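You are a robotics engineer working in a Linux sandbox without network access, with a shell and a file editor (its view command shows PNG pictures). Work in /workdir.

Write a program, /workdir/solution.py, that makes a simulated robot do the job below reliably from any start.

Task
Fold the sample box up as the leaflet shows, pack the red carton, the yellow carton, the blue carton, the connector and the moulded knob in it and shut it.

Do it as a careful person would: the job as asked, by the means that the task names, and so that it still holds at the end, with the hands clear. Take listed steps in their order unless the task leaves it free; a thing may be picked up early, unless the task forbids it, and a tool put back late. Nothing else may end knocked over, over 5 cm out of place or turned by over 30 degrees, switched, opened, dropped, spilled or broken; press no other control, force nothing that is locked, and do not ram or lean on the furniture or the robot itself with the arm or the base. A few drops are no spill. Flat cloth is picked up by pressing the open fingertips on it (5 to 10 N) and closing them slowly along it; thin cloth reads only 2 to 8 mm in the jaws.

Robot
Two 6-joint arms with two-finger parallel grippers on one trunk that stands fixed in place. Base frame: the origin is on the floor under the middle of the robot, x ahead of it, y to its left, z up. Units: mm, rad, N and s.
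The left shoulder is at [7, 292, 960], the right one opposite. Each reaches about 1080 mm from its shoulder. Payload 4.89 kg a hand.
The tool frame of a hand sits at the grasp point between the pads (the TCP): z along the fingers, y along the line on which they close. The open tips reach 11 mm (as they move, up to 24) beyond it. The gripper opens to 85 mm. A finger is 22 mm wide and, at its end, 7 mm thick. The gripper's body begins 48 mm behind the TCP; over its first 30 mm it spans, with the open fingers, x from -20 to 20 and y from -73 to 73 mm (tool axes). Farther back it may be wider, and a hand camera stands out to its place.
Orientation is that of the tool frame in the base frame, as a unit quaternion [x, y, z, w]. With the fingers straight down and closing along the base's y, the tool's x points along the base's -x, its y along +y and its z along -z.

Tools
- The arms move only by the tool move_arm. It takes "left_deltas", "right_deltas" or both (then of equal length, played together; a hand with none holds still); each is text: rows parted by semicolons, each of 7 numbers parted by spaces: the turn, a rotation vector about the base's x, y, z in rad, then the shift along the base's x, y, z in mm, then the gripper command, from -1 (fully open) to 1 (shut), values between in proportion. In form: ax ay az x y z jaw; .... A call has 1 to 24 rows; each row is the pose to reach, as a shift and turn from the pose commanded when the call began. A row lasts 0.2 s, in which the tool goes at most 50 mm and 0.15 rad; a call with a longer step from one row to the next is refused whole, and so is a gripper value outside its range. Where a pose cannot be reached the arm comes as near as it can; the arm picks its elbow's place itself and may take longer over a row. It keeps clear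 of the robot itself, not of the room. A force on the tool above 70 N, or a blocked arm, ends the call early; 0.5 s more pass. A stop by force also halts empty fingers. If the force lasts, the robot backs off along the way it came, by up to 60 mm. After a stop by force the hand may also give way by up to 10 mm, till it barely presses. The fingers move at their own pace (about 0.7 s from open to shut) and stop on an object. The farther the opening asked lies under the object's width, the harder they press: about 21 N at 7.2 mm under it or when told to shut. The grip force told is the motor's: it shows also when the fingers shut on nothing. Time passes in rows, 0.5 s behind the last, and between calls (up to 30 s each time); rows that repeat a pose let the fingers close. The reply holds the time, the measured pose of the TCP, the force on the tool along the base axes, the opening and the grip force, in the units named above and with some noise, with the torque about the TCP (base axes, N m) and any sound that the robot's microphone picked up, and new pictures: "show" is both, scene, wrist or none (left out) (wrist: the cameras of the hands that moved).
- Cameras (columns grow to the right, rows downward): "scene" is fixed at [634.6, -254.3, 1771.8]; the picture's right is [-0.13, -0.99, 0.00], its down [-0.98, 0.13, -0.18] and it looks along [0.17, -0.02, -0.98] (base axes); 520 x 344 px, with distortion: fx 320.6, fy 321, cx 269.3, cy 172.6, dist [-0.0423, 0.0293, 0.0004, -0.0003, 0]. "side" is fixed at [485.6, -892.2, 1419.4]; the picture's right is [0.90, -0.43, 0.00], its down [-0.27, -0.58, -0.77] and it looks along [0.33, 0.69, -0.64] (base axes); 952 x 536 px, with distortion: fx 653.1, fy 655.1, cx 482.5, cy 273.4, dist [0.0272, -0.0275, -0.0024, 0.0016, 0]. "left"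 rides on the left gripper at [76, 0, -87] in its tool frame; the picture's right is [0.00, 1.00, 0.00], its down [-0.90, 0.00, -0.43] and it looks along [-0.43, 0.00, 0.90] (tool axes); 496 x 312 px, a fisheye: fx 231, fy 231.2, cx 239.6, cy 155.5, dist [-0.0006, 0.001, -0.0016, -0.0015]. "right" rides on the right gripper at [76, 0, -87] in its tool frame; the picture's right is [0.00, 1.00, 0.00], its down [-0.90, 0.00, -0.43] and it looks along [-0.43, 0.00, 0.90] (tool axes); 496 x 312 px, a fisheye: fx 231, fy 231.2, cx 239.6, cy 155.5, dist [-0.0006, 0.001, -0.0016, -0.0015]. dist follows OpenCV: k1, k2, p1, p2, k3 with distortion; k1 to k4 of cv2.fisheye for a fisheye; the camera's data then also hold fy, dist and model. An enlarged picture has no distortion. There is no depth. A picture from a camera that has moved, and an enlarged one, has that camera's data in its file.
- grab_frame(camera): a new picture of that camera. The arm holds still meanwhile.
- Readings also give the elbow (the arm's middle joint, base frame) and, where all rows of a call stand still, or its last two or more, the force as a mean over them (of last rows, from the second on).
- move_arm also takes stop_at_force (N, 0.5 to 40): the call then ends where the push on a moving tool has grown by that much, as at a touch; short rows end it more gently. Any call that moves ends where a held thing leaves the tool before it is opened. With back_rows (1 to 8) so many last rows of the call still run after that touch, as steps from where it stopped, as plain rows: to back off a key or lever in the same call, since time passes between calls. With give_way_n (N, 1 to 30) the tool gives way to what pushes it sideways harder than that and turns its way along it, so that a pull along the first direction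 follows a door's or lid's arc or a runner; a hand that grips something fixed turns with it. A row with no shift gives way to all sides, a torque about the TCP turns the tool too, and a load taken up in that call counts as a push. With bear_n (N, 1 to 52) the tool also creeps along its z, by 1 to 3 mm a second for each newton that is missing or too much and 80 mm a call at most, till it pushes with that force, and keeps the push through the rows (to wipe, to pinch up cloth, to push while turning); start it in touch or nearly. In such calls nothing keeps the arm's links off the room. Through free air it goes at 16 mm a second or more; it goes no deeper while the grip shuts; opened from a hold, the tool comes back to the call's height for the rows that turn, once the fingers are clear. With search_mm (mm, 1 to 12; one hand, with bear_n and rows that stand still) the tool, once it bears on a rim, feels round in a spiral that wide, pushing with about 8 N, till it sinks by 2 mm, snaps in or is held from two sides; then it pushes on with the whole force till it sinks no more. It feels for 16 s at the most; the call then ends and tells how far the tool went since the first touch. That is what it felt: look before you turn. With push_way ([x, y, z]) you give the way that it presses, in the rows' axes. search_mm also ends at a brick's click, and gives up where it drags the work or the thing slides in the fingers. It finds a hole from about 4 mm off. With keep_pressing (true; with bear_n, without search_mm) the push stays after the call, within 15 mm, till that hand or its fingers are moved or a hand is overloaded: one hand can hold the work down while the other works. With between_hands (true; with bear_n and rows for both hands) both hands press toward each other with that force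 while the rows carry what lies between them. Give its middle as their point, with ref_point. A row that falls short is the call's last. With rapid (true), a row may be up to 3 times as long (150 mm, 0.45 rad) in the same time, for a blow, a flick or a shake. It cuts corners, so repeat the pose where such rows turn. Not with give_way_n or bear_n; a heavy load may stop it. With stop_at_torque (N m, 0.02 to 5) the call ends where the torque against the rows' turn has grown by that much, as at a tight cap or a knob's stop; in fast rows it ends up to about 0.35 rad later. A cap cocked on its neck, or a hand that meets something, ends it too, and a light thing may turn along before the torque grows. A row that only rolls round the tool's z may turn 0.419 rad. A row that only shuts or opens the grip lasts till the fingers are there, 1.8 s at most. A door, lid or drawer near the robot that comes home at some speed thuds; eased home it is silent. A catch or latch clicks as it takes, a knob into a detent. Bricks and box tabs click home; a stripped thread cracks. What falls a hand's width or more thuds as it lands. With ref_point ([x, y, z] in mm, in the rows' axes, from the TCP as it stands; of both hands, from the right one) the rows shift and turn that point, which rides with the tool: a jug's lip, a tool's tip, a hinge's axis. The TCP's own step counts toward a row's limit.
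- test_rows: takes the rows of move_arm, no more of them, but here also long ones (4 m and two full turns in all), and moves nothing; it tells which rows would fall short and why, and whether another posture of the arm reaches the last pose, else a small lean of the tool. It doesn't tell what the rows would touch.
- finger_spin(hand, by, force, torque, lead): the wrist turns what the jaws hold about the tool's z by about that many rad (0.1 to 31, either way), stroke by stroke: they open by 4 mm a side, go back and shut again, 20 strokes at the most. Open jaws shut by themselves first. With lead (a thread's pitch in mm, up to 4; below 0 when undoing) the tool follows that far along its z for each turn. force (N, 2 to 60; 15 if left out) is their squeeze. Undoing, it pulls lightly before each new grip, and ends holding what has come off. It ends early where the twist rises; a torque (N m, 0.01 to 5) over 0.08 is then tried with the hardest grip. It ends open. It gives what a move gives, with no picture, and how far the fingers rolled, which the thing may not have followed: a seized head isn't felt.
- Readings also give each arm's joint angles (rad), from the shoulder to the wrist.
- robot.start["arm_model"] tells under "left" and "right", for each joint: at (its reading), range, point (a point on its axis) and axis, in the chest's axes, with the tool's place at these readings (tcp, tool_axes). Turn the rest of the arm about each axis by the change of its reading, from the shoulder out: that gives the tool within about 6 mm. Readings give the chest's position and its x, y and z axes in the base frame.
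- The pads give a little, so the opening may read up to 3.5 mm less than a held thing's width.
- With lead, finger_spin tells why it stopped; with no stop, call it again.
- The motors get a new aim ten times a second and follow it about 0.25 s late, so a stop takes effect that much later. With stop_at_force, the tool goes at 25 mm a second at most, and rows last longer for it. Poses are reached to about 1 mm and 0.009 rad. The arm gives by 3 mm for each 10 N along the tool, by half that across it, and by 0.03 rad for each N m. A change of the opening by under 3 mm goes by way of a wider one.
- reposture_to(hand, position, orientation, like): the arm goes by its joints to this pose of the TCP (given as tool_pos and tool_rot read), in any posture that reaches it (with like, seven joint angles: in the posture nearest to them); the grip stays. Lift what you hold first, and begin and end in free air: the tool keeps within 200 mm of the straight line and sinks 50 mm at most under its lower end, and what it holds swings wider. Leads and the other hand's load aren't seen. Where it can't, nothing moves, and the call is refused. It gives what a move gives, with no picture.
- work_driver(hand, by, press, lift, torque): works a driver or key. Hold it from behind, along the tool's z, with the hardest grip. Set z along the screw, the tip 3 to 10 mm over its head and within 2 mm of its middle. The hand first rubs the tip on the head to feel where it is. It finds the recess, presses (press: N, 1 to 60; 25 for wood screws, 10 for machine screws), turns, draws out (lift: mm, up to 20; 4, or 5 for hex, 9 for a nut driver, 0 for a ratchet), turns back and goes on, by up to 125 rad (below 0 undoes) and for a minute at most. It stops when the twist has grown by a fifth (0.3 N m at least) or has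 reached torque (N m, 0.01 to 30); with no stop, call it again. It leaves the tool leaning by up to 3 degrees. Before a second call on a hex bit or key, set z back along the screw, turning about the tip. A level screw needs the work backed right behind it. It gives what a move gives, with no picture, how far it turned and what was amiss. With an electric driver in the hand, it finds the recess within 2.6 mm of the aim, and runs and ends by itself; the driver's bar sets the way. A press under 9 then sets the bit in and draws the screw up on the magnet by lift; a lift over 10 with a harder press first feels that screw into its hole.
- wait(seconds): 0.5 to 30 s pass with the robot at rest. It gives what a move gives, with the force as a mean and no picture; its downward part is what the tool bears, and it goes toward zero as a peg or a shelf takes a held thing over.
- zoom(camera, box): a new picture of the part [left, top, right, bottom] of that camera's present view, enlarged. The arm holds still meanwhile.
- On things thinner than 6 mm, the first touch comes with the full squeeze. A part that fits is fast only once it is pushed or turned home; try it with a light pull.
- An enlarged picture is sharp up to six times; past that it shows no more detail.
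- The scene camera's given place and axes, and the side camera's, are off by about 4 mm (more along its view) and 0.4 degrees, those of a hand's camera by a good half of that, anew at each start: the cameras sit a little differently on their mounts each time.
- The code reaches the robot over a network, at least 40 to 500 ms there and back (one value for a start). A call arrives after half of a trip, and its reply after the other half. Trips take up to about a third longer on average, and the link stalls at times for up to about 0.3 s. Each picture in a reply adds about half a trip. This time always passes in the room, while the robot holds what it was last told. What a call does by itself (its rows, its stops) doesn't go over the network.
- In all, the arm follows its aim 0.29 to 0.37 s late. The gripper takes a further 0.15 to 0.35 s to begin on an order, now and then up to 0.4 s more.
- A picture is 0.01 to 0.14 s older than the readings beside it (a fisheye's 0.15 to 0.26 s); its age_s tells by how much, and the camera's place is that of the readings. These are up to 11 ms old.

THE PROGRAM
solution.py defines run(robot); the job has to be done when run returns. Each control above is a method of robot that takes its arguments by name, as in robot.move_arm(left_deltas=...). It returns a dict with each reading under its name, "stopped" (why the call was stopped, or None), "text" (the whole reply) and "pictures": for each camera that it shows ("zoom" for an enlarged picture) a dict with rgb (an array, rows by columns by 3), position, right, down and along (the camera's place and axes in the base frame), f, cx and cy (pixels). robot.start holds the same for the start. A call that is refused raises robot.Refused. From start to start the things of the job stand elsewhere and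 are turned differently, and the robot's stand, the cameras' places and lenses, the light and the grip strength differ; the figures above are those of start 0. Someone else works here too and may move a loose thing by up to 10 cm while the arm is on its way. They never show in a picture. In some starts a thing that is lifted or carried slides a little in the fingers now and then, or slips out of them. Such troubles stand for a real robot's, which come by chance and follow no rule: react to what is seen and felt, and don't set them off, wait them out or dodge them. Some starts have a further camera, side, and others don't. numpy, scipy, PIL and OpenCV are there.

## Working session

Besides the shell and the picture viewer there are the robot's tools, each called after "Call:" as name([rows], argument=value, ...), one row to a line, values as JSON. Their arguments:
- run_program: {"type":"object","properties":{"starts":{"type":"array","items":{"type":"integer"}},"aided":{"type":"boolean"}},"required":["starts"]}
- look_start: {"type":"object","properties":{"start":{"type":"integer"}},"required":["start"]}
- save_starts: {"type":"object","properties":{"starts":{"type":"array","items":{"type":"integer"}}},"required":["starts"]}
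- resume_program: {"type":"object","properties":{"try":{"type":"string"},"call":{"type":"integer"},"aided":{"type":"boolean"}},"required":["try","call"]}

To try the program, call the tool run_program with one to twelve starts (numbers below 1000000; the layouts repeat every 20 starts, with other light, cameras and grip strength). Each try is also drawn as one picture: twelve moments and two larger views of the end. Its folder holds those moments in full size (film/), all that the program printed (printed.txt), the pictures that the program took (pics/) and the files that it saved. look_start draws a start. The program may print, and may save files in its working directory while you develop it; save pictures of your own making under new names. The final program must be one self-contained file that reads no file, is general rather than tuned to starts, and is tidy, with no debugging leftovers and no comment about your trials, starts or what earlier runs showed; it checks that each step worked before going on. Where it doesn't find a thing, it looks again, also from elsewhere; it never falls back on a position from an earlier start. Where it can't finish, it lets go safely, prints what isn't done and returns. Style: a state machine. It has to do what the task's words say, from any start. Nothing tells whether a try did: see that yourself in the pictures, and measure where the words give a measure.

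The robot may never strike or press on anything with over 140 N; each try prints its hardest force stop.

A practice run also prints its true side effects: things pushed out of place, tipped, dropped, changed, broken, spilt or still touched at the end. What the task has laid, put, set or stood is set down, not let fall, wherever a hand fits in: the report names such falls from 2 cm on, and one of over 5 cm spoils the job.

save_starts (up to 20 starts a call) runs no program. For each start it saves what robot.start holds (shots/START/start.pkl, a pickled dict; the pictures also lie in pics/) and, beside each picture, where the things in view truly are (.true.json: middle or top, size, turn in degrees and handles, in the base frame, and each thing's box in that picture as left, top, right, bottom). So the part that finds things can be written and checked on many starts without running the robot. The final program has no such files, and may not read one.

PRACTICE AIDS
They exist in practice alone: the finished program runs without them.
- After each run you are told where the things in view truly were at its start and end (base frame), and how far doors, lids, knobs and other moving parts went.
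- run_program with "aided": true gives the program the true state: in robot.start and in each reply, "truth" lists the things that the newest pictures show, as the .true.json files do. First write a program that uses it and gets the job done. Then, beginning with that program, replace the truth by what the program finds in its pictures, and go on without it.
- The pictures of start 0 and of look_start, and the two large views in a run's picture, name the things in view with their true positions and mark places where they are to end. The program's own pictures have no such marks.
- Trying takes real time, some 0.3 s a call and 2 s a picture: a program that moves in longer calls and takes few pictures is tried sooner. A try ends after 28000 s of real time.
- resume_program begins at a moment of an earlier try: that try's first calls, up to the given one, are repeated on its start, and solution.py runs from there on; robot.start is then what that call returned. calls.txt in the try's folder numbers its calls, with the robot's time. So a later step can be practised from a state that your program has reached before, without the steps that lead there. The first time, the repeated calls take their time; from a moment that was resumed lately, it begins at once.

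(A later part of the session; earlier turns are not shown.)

```bash
cd /workdir && sed -n 1,340p src/job.py
```

```text
# ---------------------------------------------------------------- the job

USUAL_HEIGHT = 750.0
# How far the middle of the floor lies from the table's front edge while these parts are folded.
FOR_SIDES, FOR_FRONT, FOR_LID, FOR_BACK = 10.0, 92.0, 165.0, 112.0
EARS = [('ear', s, end) for s in (1, -1) for end in (-1, 1)]
# Where each thing goes in the box: u, v and the turn of its length.
SLOTS = {'red carton': (48, 20, 0), 'yellow carton': (0, 20, 0), 'blue carton': (-48, 20, 0),
         'connector': (28, -23, 0), 'moulded knob': (-40, -22, 90)}
INSIDE = [(-77, -49), (77, -49), (77, 56), (-77, 56)]


class Job:
    """Each state looks, checks how far its step has got, does the next piece of it and names the next state."""

    def __init__(self, robot):
        self.arms, self.scene = Arms(robot), robot.start['pictures']['scene']
        self.mounts = {camera: np.zeros(6) for camera in MOUNT_SPREAD}
        ahead = self.scene['along'] * (USUAL_HEIGHT - self.scene['position'][2]) / self.scene['along'][2]
        self.box = Box(self.scene['position'] + ahead, 0)
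        self.edge = Frame(self.box.origin - 200 * level(heading(self.box.origin)), heading(self.box.origin) - 90)
        self.ends = (-300, 300)
        (self.near, self.far), self.first_poses = HANDS, dict(self.arms.aim)
        self.things, self.unsure, self.station, self.tries = {}, [], 0.0, Counter()
        self.last_look, self.doubted = None, None

    # ------------------------------------------------------------ getting about

    @property
    def table(self):
        return self.box.origin[2]

    @property
    def outward(self):
        return self.edge.yaw - 90

    @property
    def headroom(self):
        return max(self.table + 110, self.box.corners()[:, 2].max() + 45)

    def side(self, hand):
        """The side of the box, along its u, on which this hand works."""
        return int(np.sign((self.arms.base[hand] - self.arms.base[OTHER[hand]]) @ self.box.way(1, 0)))

    def hand_at(self, s):
        return next(hand for hand in HANDS if self.side(hand) == s)

    def lift(self, *hands):
        self.arms.move({h: [self.above(h, self.arms.aim[h])] for h in hands})
        self.arms.settle(*hands)

    def go(self, goals, look=False):
        """Brings each hand over the work and down to its pose. With look, returns what their cameras see there."""
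        self.arms.move({h: [self.above(h, self.arms.aim[h]), self.above(h, pose)] + [pose] * 3
                        for h, pose in goals.items()}, show='wrist' if look else None)
        self.arms.settle(*goals)
        return [self.view(h, self.arms.reading['pictures'][h]) for h in goals] if look else None

    def reaching(self, hand, pose):
        """The pose, leaning toward the shoulder if the arm needs it."""
        return self.arms.within_reach(hand, lambda lean: [pose.but(lean=pose.lean + lean)],
                                      self.arms.homeward(hand, pose.tip))[0]

    def above(self, hand, pose):
        return self.reaching(hand, pose.raised(self.headroom))

    def aside(self, hand):
        """A pose that leaves the work free: the one in which the hand began, drawn in toward its shoulder."""
        pose = self.first_poses[hand]
        spare = max(0, apart(pose.tip, self.arms.base[hand]) - 440)
        return pose.shifted(spare * self.arms.homeward(hand, pose.tip)).but(width=self.arms.aim[hand].width)

    def lookout(self, hand, target, spin=0):
        way = self.outward + (-70 if hand == 'left' else 70)
        tip = [*(target + 115 * level(way))[:2], max(self.table + 160, self.headroom)]
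        return self.reaching(hand, Pose(tip, way + spin))

    def let_go(self):
        """Sets down what a hand holds, opens it and draws both hands back."""
        arms = self.arms
        for hand in HANDS:
            arms.settle(hand)
            pose = arms.aim[hand]
            if pose.asked < pose.width - 2:
                if arms.width(hand) > 2 and arms.bearing(hand) < 5:
                    arms.move({hand: [pose.but(tip=[*pose.tip[:2], self.table + 2])]}, step=4, stop_at_force=6)
                arms.move({hand: [arms.aim[hand].but(width=pose.width + (12 if pose.width > 12 else 44))] * 4})
            if pose.tip[2] < self.table + 60:
                arms.move({hand: [arms.aim[hand].shifted(-45 * pose.R[:, 2])]}, step=20)
        self.lift(*HANDS)

    # ------------------------------------------------------------ looking

    def view(self, camera, picture=None):
        picture = picture or self.arms.call('grab_frame', camera=camera)['pictures'][camera]
        top = grid(self.edge, np.arange(self.ends[0] + 20, self.ends[1] - 20, 15.0), np.arange(15, 430, 15.0))
        return View(camera, picture, self.mounts[camera], top.reshape(-1, 3))

    def overview(self):
        self.go({h: self.aside(h) for h in HANDS})
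        return self.view('scene')

    def look(self):
        """Finds the box and the angles of its creases with both hand cameras."""
        if self.last_look == self.arms.calls:
            return self.box
        for attempt in range(2):
            corners = self.box.corners()
            target = (corners.min(0) + corners.max(0)) / 2
            views = self.go({h: self.lookout(h, target) for h in HANDS}, look=True)
            box, share = read_box(views, self.box, self.unsure)
            if share > 0.36:
                self.place_box(box)
                self.unsure, self.last_look = [], self.arms.calls
                return box
            self.place_box(search_box(self.overview(), self.box, 200)[1])
        raise Setback('the box is not to be seen')

    def place_box(self, box):
        """Notes where the box is, and with it the things that lie in it."""
        for name in filter(self.is_inside, SIZES):
            thing = self.things[name]
            self.things[name] = thing.at(Frame(box.point(*self.box.local(thing.origin)),
                                               thing.yaw + box.yaw - self.box.yaw))
        self.box = box

    def approach(self, goals):
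        """Goes to poses just off the box and makes sure that it is still there."""
        views, doubted, self.doubted = self.go(goals, look=True), self.doubted, None
        if has_moved(views, self.box) and not (doubted and apart(doubted.origin, self.box.origin) < 3):
            self.doubted = self.box
            raise Setback('the box seems to have moved')

    def expect(self, folds):
        """Notes the angles that a step should leave, to be checked at the next look."""
        self.box, self.unsure = self.box.folded(folds), list(dict.fromkeys(self.unsure + list(folds)))

    def find_things(self, views, names):
        places = grid(self.edge, np.arange(self.ends[0] + 10, self.ends[1] - 10, 4.0), np.arange(8, 480, 4.0))
        for name in names:
            score, thing = max((search_thing(view, name, places) for view in views), key=lambda found: found[0])
            self.things.pop(name, None)
            if score > 0.12:
                self.things[name] = thing

    def look_at(self, hand, name):
        """Finds a thing with a hand's camera, near where it was or else anywhere on the table."""
        for attempt in range(2):
            if name in self.things:
                place = self.things[name].origin
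                if self.spot(self.view_over(hand, place), name, place):
                    return self.things[name]
            self.find_things([self.overview()], [name])
        raise Setback(f'the {name} is not to be seen')

    def view_over(self, hand, place):
        way = self.arms.homeward(hand, place)
        over = Pose(place + 30 * way, heading(way), width=60).raised(self.headroom + 20)
        return self.go({hand: self.reaching(hand, over)}, look=True)[0]

    def spot(self, view, name, place):
        """Whether the view shows the thing round this place. If so it is noted, on the table or on the box's floor."""
        steps = np.arange(-140, 141, 4.0)
        score, thing = search_thing(view, name, grid(Frame(place, 0), steps, steps))
        if score < 0.22:
            self.things.pop(name)
            return False
        on_card = clearance(self.box.outlines()['floor'], [thing.origin]) < 0
        origin = [*thing.origin[:2], self.table + CARD * on_card]
        self.things[name] = fit_thing(view, thing.at(Frame(origin, thing.yaw)), 5)[1]
        return True

    # ------------------------------------------------------------ states: getting ready

    def find(self):
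        """Finds the blank, the table's edges and the things in the scene camera's picture."""
        view = self.overview()
        score, box = search_box(view, self.box, 400)
        if score < 0.6:
            raise Setback('the blank is not to be seen')
        self.box = fit_box([view], box, height=40, reaches=(5, 3, 3))[0]
        self.near, self.far = sorted(HANDS, key=lambda h: apart(self.arms.base[h], self.box.origin))
        self.edge = Frame(self.box.origin, heading(self.box.origin) - 90)
        self.edge = find_edge([view], self.edge, np.arange(-50, 51, 1.5), np.arange(-300, 301, 8.0),
                              np.arange(-330, -40, 3.0))[1]

        self.go({self.near: self.reaching(self.near, Pose(self.box.point(0, 0, 40), self.outward))})
        self.arms.press([self.near], 8, depth=80)
        height = self.arms.pose(self.near).tip[2] - CARD
        self.lift(self.near)
        self.box, self.edge = (Box(view.onto_table(self.box.origin, height), self.box.yaw),
                               Frame(view.onto_table(self.edge.origin, height), self.edge.yaw))
        self.ends = (find_side(view, self.edge, -1), find_side(view, self.edge, 1))
        return 'calibrate'

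    def calibrate(self):
        """Uses the flat blank to find how the cameras sit on their mounts, then finds the edge and the things."""
        middle = self.box.point(0, 40)
        views = [view for spin in (-75, 0, 75)
                 for view in self.go({h: self.lookout(h, middle, spin * self.side(h)) for h in HANDS}, look=True)]
        scene, mounts = self.overview(), dict(self.mounts)
        box, share = fit_box(views + [scene], fit_box(views, self.box)[0], mounts=mounts, reaches=(8, 5, 3, 3))
        if share < 0.6:
            return 'find'
        self.box, self.mounts = box, mounts
        strength, self.edge = find_edge(views, self.edge, np.arange(-3, 3.1, 0.25), np.arange(-260, 261, 5.0),
                                        np.arange(-25, 25, 1.0))
        if strength < 0.2:
            return 'find'
        self.find_things([scene] + views[2:4], SIZES)
        return 'make_room'

    def plan_drag(self, along):
        """The best way for the blank to this place along the edge: its cost, its frames and the things in its way."""
        goal, outline = Frame(self.edge.point(along, FOR_SIDES), self.edge.yaw), Box((0, 0, 0), 0).corners()
        later = [Frame(goal.point(0, v), goal.yaw) for v in (40, FOR_FRONT - FOR_SIDES + 5)]
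        stretch = apart(self.arms.base[self.far], later[-1].origin)
        # The wrists, leaning out over the sides, need room toward the trunk and within the table's right end.
        cramped = max(0, 310 - min(goal.point(313 * s, -47)[0] for s in (1, -1))) + max(0, along + 353 - self.ends[1])
        plans = []
        for lead in (1.0, 0.4, 2.5):
            frames = route(self.box, goal, wrap(goal.yaw - self.box.yaw), lead)
            gaps = {name: clearance(outline, np.concatenate([f.local(thing.footprint()) for f in frames + later]))
                    for name, thing in self.things.items()}
            depth = [self.edge.local(f.origin + outline @ f.R.T)[:, 1].max() for f in frames]
            cost = (sum(np.interp(gap, [6, 7, 25], [120, 25, 0]) for gap in gaps.values())
                    + 0.02 * max(0, stretch - 865) ** 2 + 0.1 * apart(goal.origin, self.box.origin)
                    + 5 * max(0, max(depth) - max(420, depth[0])) + 15 * cramped)
            plans.append((cost, frames, frames + later, [name for name, gap in gaps.items() if gap < 7]))
        return min(plans, key=lambda plan: plan[0])

    def make_room(self):
        """Chooses the place at the table's edge, moves things out of the blank's way and drags it there."""
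        alongs = np.arange(self.ends[0] + 150, self.ends[1] - 150, 10.0)
        _, frames, swept, blocking = min(map(self.plan_drag, alongs), key=lambda plan: plan[0])
        if blocking:
            self.put_aside(blocking[0], np.concatenate([self.box.at(frame).corners() for frame in swept]))
            return 'make_room'
        self.station = self.edge.local(frames[-1].origin)[0]
        self.drag(frames)
        return 'sides'

    def drag(self, frames):
        """Slides the flat blank through the frames with a fingertip pressed on each back ear, or as near it as it gets."""
        arms, start, paths = self.arms, self.box, {}
        # The fingertips go further than the blank is to go, as they slip on the card.
        first = start.point(0, 84)
        ahead = [Frame(first + 1.1 * (f.point(0, 84) - first), start.yaw + 1.2 * wrap(f.yaw - start.yaw)) for f in frames]
        for hand in HANDS:
            s = self.side(hand)
            for v in (0, -40, -70):
                path = lambda lean: [Pose(f.point(106 * s, v, CARD + 8), heading(f.way(s, 0)), lean) for f in ahead]
                paths[hand] = arms.within_reach(hand, path, arms.homeward(hand, start.origin), 36)
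                if arms.stretch(hand, paths[hand]) <= REACH:
                    break
        self.approach({h: path[0].shifted(UP * 45) for h, path in paths.items()})
        arms.move({h: path[:1] for h, path in paths.items()})
        arms.press(HANDS, 20)
        self.box = start.at(frames[-1])
        arms.move({h: path[1:] for h, path in paths.items()}, step=10, bear_n=20, push_way=[0, 0, -1])
        self.lift(*HANDS)

    def carry(self, goal, height=0):
        """Takes the box by a raised wall to the goal, sliding it or this high over the table."""
        arms, hand, box = self.arms, self.near, self.box
        if box.locked:
            grip = Pose(box.point(0, -60.7, 14 if height else 25), box.yaw, width=9, asked=0)
            over = grip.but(width=26)
        else:
            hand = max((self.near, self.far), key=lambda h: box.folds['side', self.side(h)] > 60)
            grip = Pose(box.point(86.5 * self.side(hand), 0, 10), box.yaw - 90, width=3, asked=0)
            over = Pose(box.point(92 * self.side(hand), 0, 10), box.yaw - 90, width=32)
        spin = wrap(goal.yaw - box.yaw)
        ways = [(flip, route(box, goal, turned)) for flip in (0, 180)
                for turned in ([spin] if abs(spin) < 150 else [spin, spin - 360 * np.sign(spin)])]
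        poses = lambda flip, frames: [grip.but(facing=grip.facing + flip).carried(box, frame) for frame in frames]
        flip, frames = min(ways, key=lambda way: np.abs(np.unwrap([arms.roll(hand, p) for p in poses(*way)],
                                                                  period=360)).max())
        path, over = poses(flip, frames), over.but(facing=over.facing + flip)
        self.approach({hand: over.raised(self.table + 62), OTHER[hand]: self.aside(OTHER[hand])})
        arms.move({hand: [over] + path[:1] * 4})
        if abs(arms.width(hand) - grip.width) > 0.3 * grip.width + 1:
            raise Setback('the wall is not in the jaws')
        self.place_box(box.at(goal))
        # Lifted, the box is held tilted so that its lid stays clear of the table.
        arms.move({hand: [p.but(lean=frame.way(0, -4 if height else 0)).shifted(UP * height)
                          for p, frame in zip(path, frames)]}, carrying=True)
        arms.move({hand: [path[-1].shifted(UP * height / 7), path[-1]] + [path[-1].but(width=over.width)] * 4}, step=10)
        self.lift(hand)

    def in_place(self, distance, slack, turned=0):
        """Whether the box lies at this distance from the edge; if it does not, it is brought there."""
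        goal = Frame(self.edge.point(self.station, distance), self.edge.yaw + turned)
        across, along, _ = np.abs(goal.local(self.box.origin))
        spin = wrap(goal.yaw - self.box.yaw)
        if across < 35 and along + 1.5 * abs(spin) < slack:
            return True
        if max(self.box.folds['side', s] for s in (1, -1)) > 60:
            self.carry(goal)
        else:
            self.drag(route(self.box, goal, spin))
        return False

    # ------------------------------------------------------------ states: folding

    def holder(self, hand, v):
        """A shut hand that leans to its own side and holds the box down."""
        s = self.side(hand)
        return self.reaching(hand, Pose(self.box.point(25 * s, v, 9), self.outward, self.box.way(25 * s, 0)))

    def hold_down(self, hand, pose):
        self.arms.move({hand: [pose] * 2})
        self.arms.press([hand], 38, keep=True)

    def sweep(self, hand, hold, panel, leaves, seconds, **path):
        """One hand holds the box down; the other lifts an overhanging flap, bends it over and keeps it there."""
        hover, arc, off = sweep_path(self.box, panel, **path)
        self.approach({OTHER[hand]: hold.shifted(UP * 45), hand: hover})
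        self.hold_down(OTHER[hand], hold)
        self.expect({panel: leaves})
        self.arms.move({hand: arc})
        self.arms.call('wait', seconds=seconds)
        self.arms.move({hand: off + [off[-1].raised(self.table + 70)]})
        self.lift(*HANDS)

    def sides(self):
        box = self.look()
        flat = [h for h in (self.near, self.far) if box.folds['side', self.side(h)] < 62]
        if not flat:
            return 'ears'
        if self.in_place(FOR_SIDES, 11):
            hand = flat[0]
            self.sweep(hand, self.holder(OTHER[hand], 32), ('side', self.side(hand)), leaves=77, seconds=5,
                       along=-47, top=147, facing=self.outward)
        return 'sides'

    def ears(self):
        box, arms = self.look(), self.arms
        straight = [ear for ear in EARS if box.folds[ear] < 55]
```

```bash
cd /workdir && sed -n 340,660p src/job.py
```

```text
        straight = [ear for ear in EARS if box.folds[ear] < 55]
        if not straight:
            return 'front_wall'
        s = straight[0][1]
        hand = self.hand_at(s)
        ears, hold = [ear for ear in straight if ear[1] == s], self.holder(OTHER[hand], 26)
        paths = [arms.within_reach(hand, lambda lean: ear_path(box, s, ear[2], lean), arms.homeward(hand, box.origin))
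                 for ear in ears]
        over = lambda pose: pose.raised(self.table + 70)
        self.approach({OTHER[hand]: hold.shifted(UP * 45), hand: over(paths[0][0])})
        self.hold_down(OTHER[hand], hold)
        for ear, path in zip(ears, paths):
            self.expect({ear: 80})
            arms.move({hand: [over(path[0])] + path[:-3]})
            arms.call('wait', seconds=2)
            arms.move({hand: path[-3:] + [over(path[-1])]})
        self.lift(*HANDS)
        return 'ears'

    def front_wall(self):
        """Raises the front wall, rolls the inner wall over the ears and presses its tabs into their slots."""
        box, arms = self.look(), self.arms
        if box.locked:
            return 'turn_round'
        if not self.in_place(FOR_FRONT, 15):
            return 'front_wall'

        # The holder keeps a side wall upright, so that its ear stops the front wall.
        def side_pinch(hand, u, z, width, asked=None):
            s = self.side(hand)
            return Pose(box.point(u * s, 12, z), self.outward, box.way(2.5 * s, 0), width, asked)

        holder = self.far if arms.stretch(self.far, [side_pinch(self.far, 92, 7, 3)]) < REACH + 8 else self.near
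        hand, s = OTHER[holder], -self.side(holder)
        hover, rise, roll = front_path(box, s)
        regrip = regrip_path(box, s) if box.folds['inner'] > 20 else None
        self.approach({holder: side_pinch(holder, 92, 60, 32), hand: regrip[0].shifted(UP * 40) if regrip else hover})
        arms.move({holder: [side_pinch(holder, 92, 7, 32)] + [side_pinch(holder, 86.5, 6, 3, 0)] * 4})
        arms.press([holder], 30, keep=True)
        clicks = arms.clicks
        if regrip:
            arms.move({hand: regrip}, step=12)
        else:
            self.expect({'front': 40})
            arms.move({hand: rise})
            arms.move({hand: roll}, step=8)
        self.expect({'front': 60, 'top': 35, 'inner': 75})
        arms.move({hand: [front_pinch(box, s, 90, 8)] * 3})
        for stage in (((100, 6), (112, 3), (125, 1)), ((135, 0), (145, 0), (155, 0)), ((165, 0), (180, 0))):
            arms.move({hand: [front_pinch(box, s, *x) for x in stage]}, step=4, stop_at_force=25)
        shut = front_pinch(box, s, 180).but(asked=0)
        arms.move({hand: [shut] * 4})
        arms.move({hand: [shut.shifted(-UP * 10)]}, step=3, stop_at_force=30)

        # The holder changes over and presses on the wall's top like a thumb.
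        eased = arms.aim[holder].shifted(UP * 11)
        arms.move({holder: [eased] * 3 + [eased.but(width=25)] * 3})
        self.lift(holder)
        self.go({holder: Pose(box.point(-48 * s, -59, 56), self.outward, box.way(-30 * s, 0))})
        for force in (46, 52):
            arms.move({hand: [arms.aim[hand].but(width=9, asked=8)] * 2})
            for _ in range(2):
                arms.press([holder], force, keep=True)
            if arms.clicks > clicks:
                self.box, self.unsure = box.folded(LOCKED), []
                break
            arms.move({hand: [arms.aim[hand].but(width=9, asked=0)] * 4})
        arms.move({hand: [arms.aim[hand].but(width=40)] * 3})
        self.lift(hand)
        self.lift(holder)
        if not self.box.locked:
            raise Setback('the tabs have not clicked home')
        return 'front_wall'

    def turn_round(self):
        """Turns the tray so that the lid overhangs the table's edge."""
        box = self.look()
        goal = Frame(self.edge.point(self.station, FOR_LID), self.edge.yaw + 180)
        if abs(wrap(goal.yaw - box.yaw)) < 30:
            return 'lid_flaps'
        self.carry(goal, 28)
        return 'turn_round'

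    def lid_flaps(self):
        box = self.look()
        flat = [h for h in (self.far, self.near) if box.folds['wing', self.side(h)] < 70]
        if not flat and box.folds['tuck'] > 25:
            return 'back_wall'
        if self.in_place(FOR_LID, 11, turned=180):
            hand = flat[0] if flat else self.near
            s, hold = self.side(hand), self.holder(OTHER[hand], self.edge.local(box.origin)[1] - 20)
            if flat:
                self.sweep(hand, hold, ('wing', s), leaves=91, seconds=4, along=193, top=170, facing=self.outward)
            else:
                self.sweep(hand, hold, 'tuck', leaves=46, seconds=2, along=25 * s, top=115,
                           facing=heading(box.way(s, 0)))
        return 'lid_flaps'

    def back_wall(self):
        box, arms = self.look(), self.arms
        if box.folds['back'] > 25:
            return 'pack'
        if self.in_place(FOR_BACK, 12, turned=180):
            hand, s = self.far, self.side(self.far)
            hold = Pose(box.point(-20 * s, -5, 10), heading(box.way(-0.5 * s, -1)), box.way(-20 * s, -10))
            path = back_path(box, s, max(126, self.edge.local(box.origin)[1] + 20))
            outside = path[0].shifted(box.way(55 * s, 15, -4))
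            self.approach({self.near: hold.shifted(UP * 45), hand: outside.raised(self.table + 60)})
            self.hold_down(self.near, hold)
            self.expect({'back': 42, 'lid': box.folds['lid'] + 3})
            arms.move({hand: [outside, path[0].shifted(-UP * 4)]})
            arms.move({hand: path}, step=25)
            arms.call('wait', seconds=3)
            arms.move({hand: [path[-1].shifted(box.way(40 * s, 40)), path[-1].shifted(box.way(90 * s, 50, 40))]})
            self.lift(*HANDS)
        return 'back_wall'

    # ------------------------------------------------------------ states: packing

    def obstacles(self, but):
        return np.concatenate([placed_rim(self.box, slice(None), RIM_PLACES)]
                              + [thing.rim() for name, thing in self.things.items() if name != but])

    def grasp(self, hand, thing):
        """The grip from above with the most room and the least lean: its cost and its pose, with the jaws open."""
        arms, obstacles, grips = self.arms, self.obstacles(thing.name), []
        for yaw in thing.yaw + np.arange(0, 360, 30 if thing.round else 90):
            across = not thing.round and abs(wrap(yaw - thing.yaw, 180)) > 45
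            home, along = arms.homeward(hand, thing.origin), level(yaw)
            way = unit(along * np.sign(home @ along + 1e-6) + 0.4 * home)
            for spare in (20, 10):
                width = thing.size[0 if across else 1] + spare
                # A leaning finger's lower corner needs room over the table.
                at = lambda lean: [Pose(thing.point(0, 0, 4 + 0.2 * np.linalg.norm(lean)) + 0.1 * lean, yaw, lean, width)]
                pose, = arms.within_reach(hand, at, way, 40)
                gap = min(pose.shifted(UP * z).gap(obstacles) for z in range(0, 150, 12))
                grips.append((np.linalg.norm(pose.lean) + 25 * across + (20 - spare) / 2 + 12 * max(0, 5 - gap)
                              + 0.03 * abs(arms.roll(hand, pose)) + 3 * max(0, abs(arms.roll(hand, pose)) - 130)
                              + 10 * max(0, arms.stretch(hand, [pose]) - REACH), pose))
        return min(grips, key=lambda grip: grip[0])

    def pick(self, hand, name):
        """Grips a thing and lifts it. Returns the pose in which the hand gripped it."""
        arms, thing = self.arms, self.look_at(hand, name)
        over = self.grasp(hand, thing)[1].shifted(UP * 60)
        view, = self.go({hand: over}, look=True)
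        score, thing = fit_thing(view, thing, 8)
        pose = self.grasp(hand, thing)[1]
        if score < 0.22:
            raise Setback(f'the {name} has moved')
        self.things[name] = thing
        width = thing.size[0 if abs(wrap(pose.facing - thing.yaw, 180)) > 45 else 1]
        grip = pose.but(width=width, asked=0)
        arms.move({hand: [pose.shifted(UP * 60)] + [pose.shifted(UP * (thing.size[2] + 4))] * 2}, step=25)
        if arms.move({hand: [pose]}, step=5, stop_at_force=8):
            raise Setback(f'a finger has met something at the {name}')
        arms.move({hand: [grip] * 5})
        if abs(arms.width(hand) - width + 1.5) > 5:
            raise Setback(f'the {name} is not in the jaws')
        return grip

    def put(self, hand, name, grip, stations, goal):
        """Carries the gripped thing through the stations, each a place and a height, and sets it down at the goal."""
        arms, thing = self.arms, self.things[name]
        ends = [grip.carried(thing, Frame(goal.origin, goal.yaw + flip)) for flip in (0, 180)]
        end = min(ends, key=lambda p: abs(arms.roll(hand, p)) + max(0, arms.stretch(hand, [p]) - REACH))
        path = [self.reaching(hand, grip.but(tip=[*place[:2], grip.tip[2] + z])) for place, z in stations]
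        arms.move({hand: path + [end.shifted(UP * (stations[-1][1] - goal.origin[2] + thing.origin[2]))] * 2},
                  carrying=True)
        self.things[name] = thing.at(goal)
        arms.move({hand: [end.shifted(UP * 24)]}, step=20, carrying=True)
        arms.move({hand: [end.shifted(-UP * 4)]}, step=4, carrying=True, stop_at_force=4)
        arms.move({hand: [arms.aim[hand].but(width=grip.width + 8)] * 4})
        self.lift(hand)

    def put_aside(self, name, keep_clear):
        """Moves a thing to a free place that the nearer hand reaches well."""
        thing = self.things[name]
        hand = min(HANDS, key=lambda h: self.grasp(h, thing)[0] + 3 * (h == self.far))
        self.go({OTHER[hand]: self.aside(OTHER[hand])})
        grip = self.pick(hand, name)
        thing, others = self.things[name], [t for n, t in self.things.items() if n != name]
        places = grid(self.edge, np.arange(self.ends[0] + 45, self.ends[1] - 45, 10.0), np.arange(45, 380, 10.0))

        def cost(place):
            room = min([clearance(keep_clear, [place]) + 10] + [apart(place, t.origin) - 15 for t in others])
            return (apart(place, thing.origin) + 20 * max(0, 60 - room)
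                    + sum(5 * max(0, apart(place, self.arms.base[h]) - 895) for h in (hand, self.near)))

        goal = Frame(min(places.reshape(-1, 3), key=cost), thing.yaw)
        self.put(hand, name, grip, [(thing.origin, 28)], goal)

    def is_inside(self, name):
        return name in self.things and clearance(INSIDE, [self.box.local(self.things[name].origin)]) < -5

    def is_packed(self, name):
        """Whether the thing lies in its place in the box, or at least in the box when it will not go there."""
        if not self.is_inside(name):
            return False
        u, v, _ = SLOTS[name]
        return self.tries[name] > 2 or apart(self.things[name].origin, self.box.point(u * self.side(self.far), v)) < 12

    def pack(self):
        box, hand = self.look(), self.near
        loose = [name for name in SIZES if not self.is_packed(name)]
        if not loose:
            return 'shut'
        name = loose[0]
        if name not in self.things:
            self.look_at(hand, name)
            return 'pack'
        if self.grasp(hand, self.things[name])[0] > 24 and apart(self.things[name].origin, self.arms.base[hand]) > 900:
            self.put_aside(name, box.corners())
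            return 'pack'
        self.go({self.far: self.aside(self.far)})
        self.tries[name] += self.is_inside(name) + (name not in self.tries)
        grip = self.pick(hand, name)
        thing, (u, v, yaw), s = self.things[name], SLOTS[name], self.side(self.far)
        goal = Frame(box.point(u * s, v, CARD), box.yaw + yaw + (thing.yaw - grip.facing) * thing.round)
        # The thing travels low and round the raised lid.
        here = box.local(thing.origin)
        wide = np.sign(here[0]) * max(abs(here[0]), 195)
        stations = [(thing.origin, 28)] + [(box.point(wide, v), 28) for v in (here[1], 0) if here[1] > 30]
        gate = box.point(np.clip(here[0], -140, 140), np.clip(here[1], -115, 0))
        self.put(hand, name, grip, [(thing.origin, 30)] if self.is_inside(name) else stations + [(gate, 40), (gate, 52)],
                 goal)
        view = self.view_over(hand, box.origin)
        for packed in list(filter(self.is_inside, SIZES)):
            self.spot(view, packed, box.point(0, 0, CARD))
        return 'pack'

    # ------------------------------------------------------------ states: shutting

    def shut(self):
        """One hand brings the lid over and bends its tuck in; the other keeps the box from sliding."""
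        box, arms, hand, helper = self.look(), self.arms, self.near, self.far
        if box.lid_slope > 171:
            return 'done'
        s = self.side(hand)
        if box.lid_slope > 140:
            self.approach({hand: straddle(box, s, (-10, 85), (-58, 86)), helper: self.aside(helper)})
            self.press_lid(hand, box)
            return 'shut'
        # Here both arms have room to work across the box.
        goal = Frame([757, -171 if hand == 'right' else 171, self.table], 90)
        goal = Frame(goal.origin + self.edge.way(0, max(0, 95 - self.edge.local(goal.origin)[1])), goal.yaw)
        if apart(goal.origin, box.origin) > 30 or abs(wrap(goal.yaw - box.yaw)) > 8:
            self.carry(goal)
            return 'shut'
        push = [lid_push(box, s, way) for way in np.linspace(box.lid_slope, max(box.lid_slope, 120), 8)]
        behind = push[0].shifted(box.way(0, 18, -6))
        self.approach({helper: wall_pinch(box, -s, 60, 30), hand: behind.raised(self.headroom)})
        arms.move({helper: [wall_pinch(box, -s, 31, 30)] + [wall_pinch(box, -s, 31, 9, 0)] * 4})
        if not 4 < arms.width(helper) < 14:
            raise Setback('the front wall is not in the jaws')
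        self.expect({'back': 50, 'lid': 35, 'tuck': 50})
        arms.move({hand: [behind] + push + [lid_cradle(box, s, 42, 38, 36, 20, 4), lid_cradle(box, s, 43, 50, 36, 16, 4)]},
                  step=25)

        # The helper changes to behind the back wall, out of the way of the wings.
        backstop = lambda u, v, z: Pose(box.point(-u * s, v, z), heading(box.way(0, 1)), box.way(0, 32), 70)
        arms.move({helper: [wall_pinch(box, -s, 31, 20)] * 3 + [wall_pinch(box, -s, 45, 20).shifted(box.way(-12 * s, 0)),
                                                                wall_pinch(box, -s, 80, 20).shifted(box.way(-90 * s, -10))]})
        arms.settle(helper)
        arms.move({hand: [lid_cradle(box, s, lid, 50, *x) for lid, *x in ((48, 38, 17, 4), (53, 40, 18, 3), (58, 42, 19, 2),
                                                                         (63, 44, 20, 1), (68, 45, 20, 0))],
                   helper: [backstop(200, 0, 90), backstop(200, 110, 60)]})
        arms.move({helper: [backstop(20, 100, 31)] + [backstop(20, 78, 31)] * 2})

        held = box.at(Frame(box.point(0, 3), box.yaw))
        for stage in ((68, 70, 42, 21), (68, 95, 37, 21), (68, 110, 34, 21), (68, 124, 32, 21),
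                      (74, 120, 32, 21), (79, 116, 34, 18), (83, 110, 40, 11)):
            arms.move({hand: [lid_cradle(held, s, *stage)] * 2}, step=5)
        self.press_lid(hand, held)
        arms.move({helper: [backstop(20, 100, 35), backstop(200, 110, 130)]})
        arms.call('wait', seconds=4)
        return 'shut'

    def press_lid(self, hand, box):
        """Presses the lid home, its tuck being in, and takes the hand away."""
        arms, s = self.arms, self.side(hand)
        self.expect({'back': 88, 'lid': 92, 'tuck': 86})
        arms.move({hand: [straddle(box, s, (-10, 51), (-58, 52)), straddle(box, s, (-15, 43), (-66, 50))]},
                  step=4, stop_at_force=15)
        arms.call('wait', seconds=3)
        off = arms.aim[hand].shifted(UP * 25)
        arms.move({hand: [off, off.shifted(box.way(160 * s, 0, 100))]})


STEPS = {'find': 'finding the blank', 'calibrate': 'measuring the blank', 'make_room': 'bringing the blank to the edge',
         'sides': 'raising the sides', 'ears': 'turning the ears in', 'front_wall': 'locking the front wall',
         'turn_round': 'turning the tray round', 'lid_flaps': 'raising the flaps of the lid',
         'back_wall': 'raising the back wall', 'pack': 'packing the things', 'shut': 'shutting the lid'}
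VISITS = {'pack': 20, 'lid_flaps': 11, 'sides': 10}


def run(robot):
    job, state, visits = Job(robot), 'find', Counter()
    while state != 'done':
        visits[state] += 1
        if visits[state] > VISITS.get(state, 7):
            names = list(STEPS)
            print('Not done:', ', '.join(STEPS[name] for name in names[names.index(state):]) + '.')
            break
        try:
            state = getattr(job, state)()
        except (Setback, robot.Refused) as trouble:
            print(f'Trouble in {STEPS[state]}: {trouble}')
            try:
                job.let_go()
            except (Setback, robot.Refused) as more:
                print(f'Trouble in letting go: {more}')
    else:
        print('The box is folded, packed and shut.')
```

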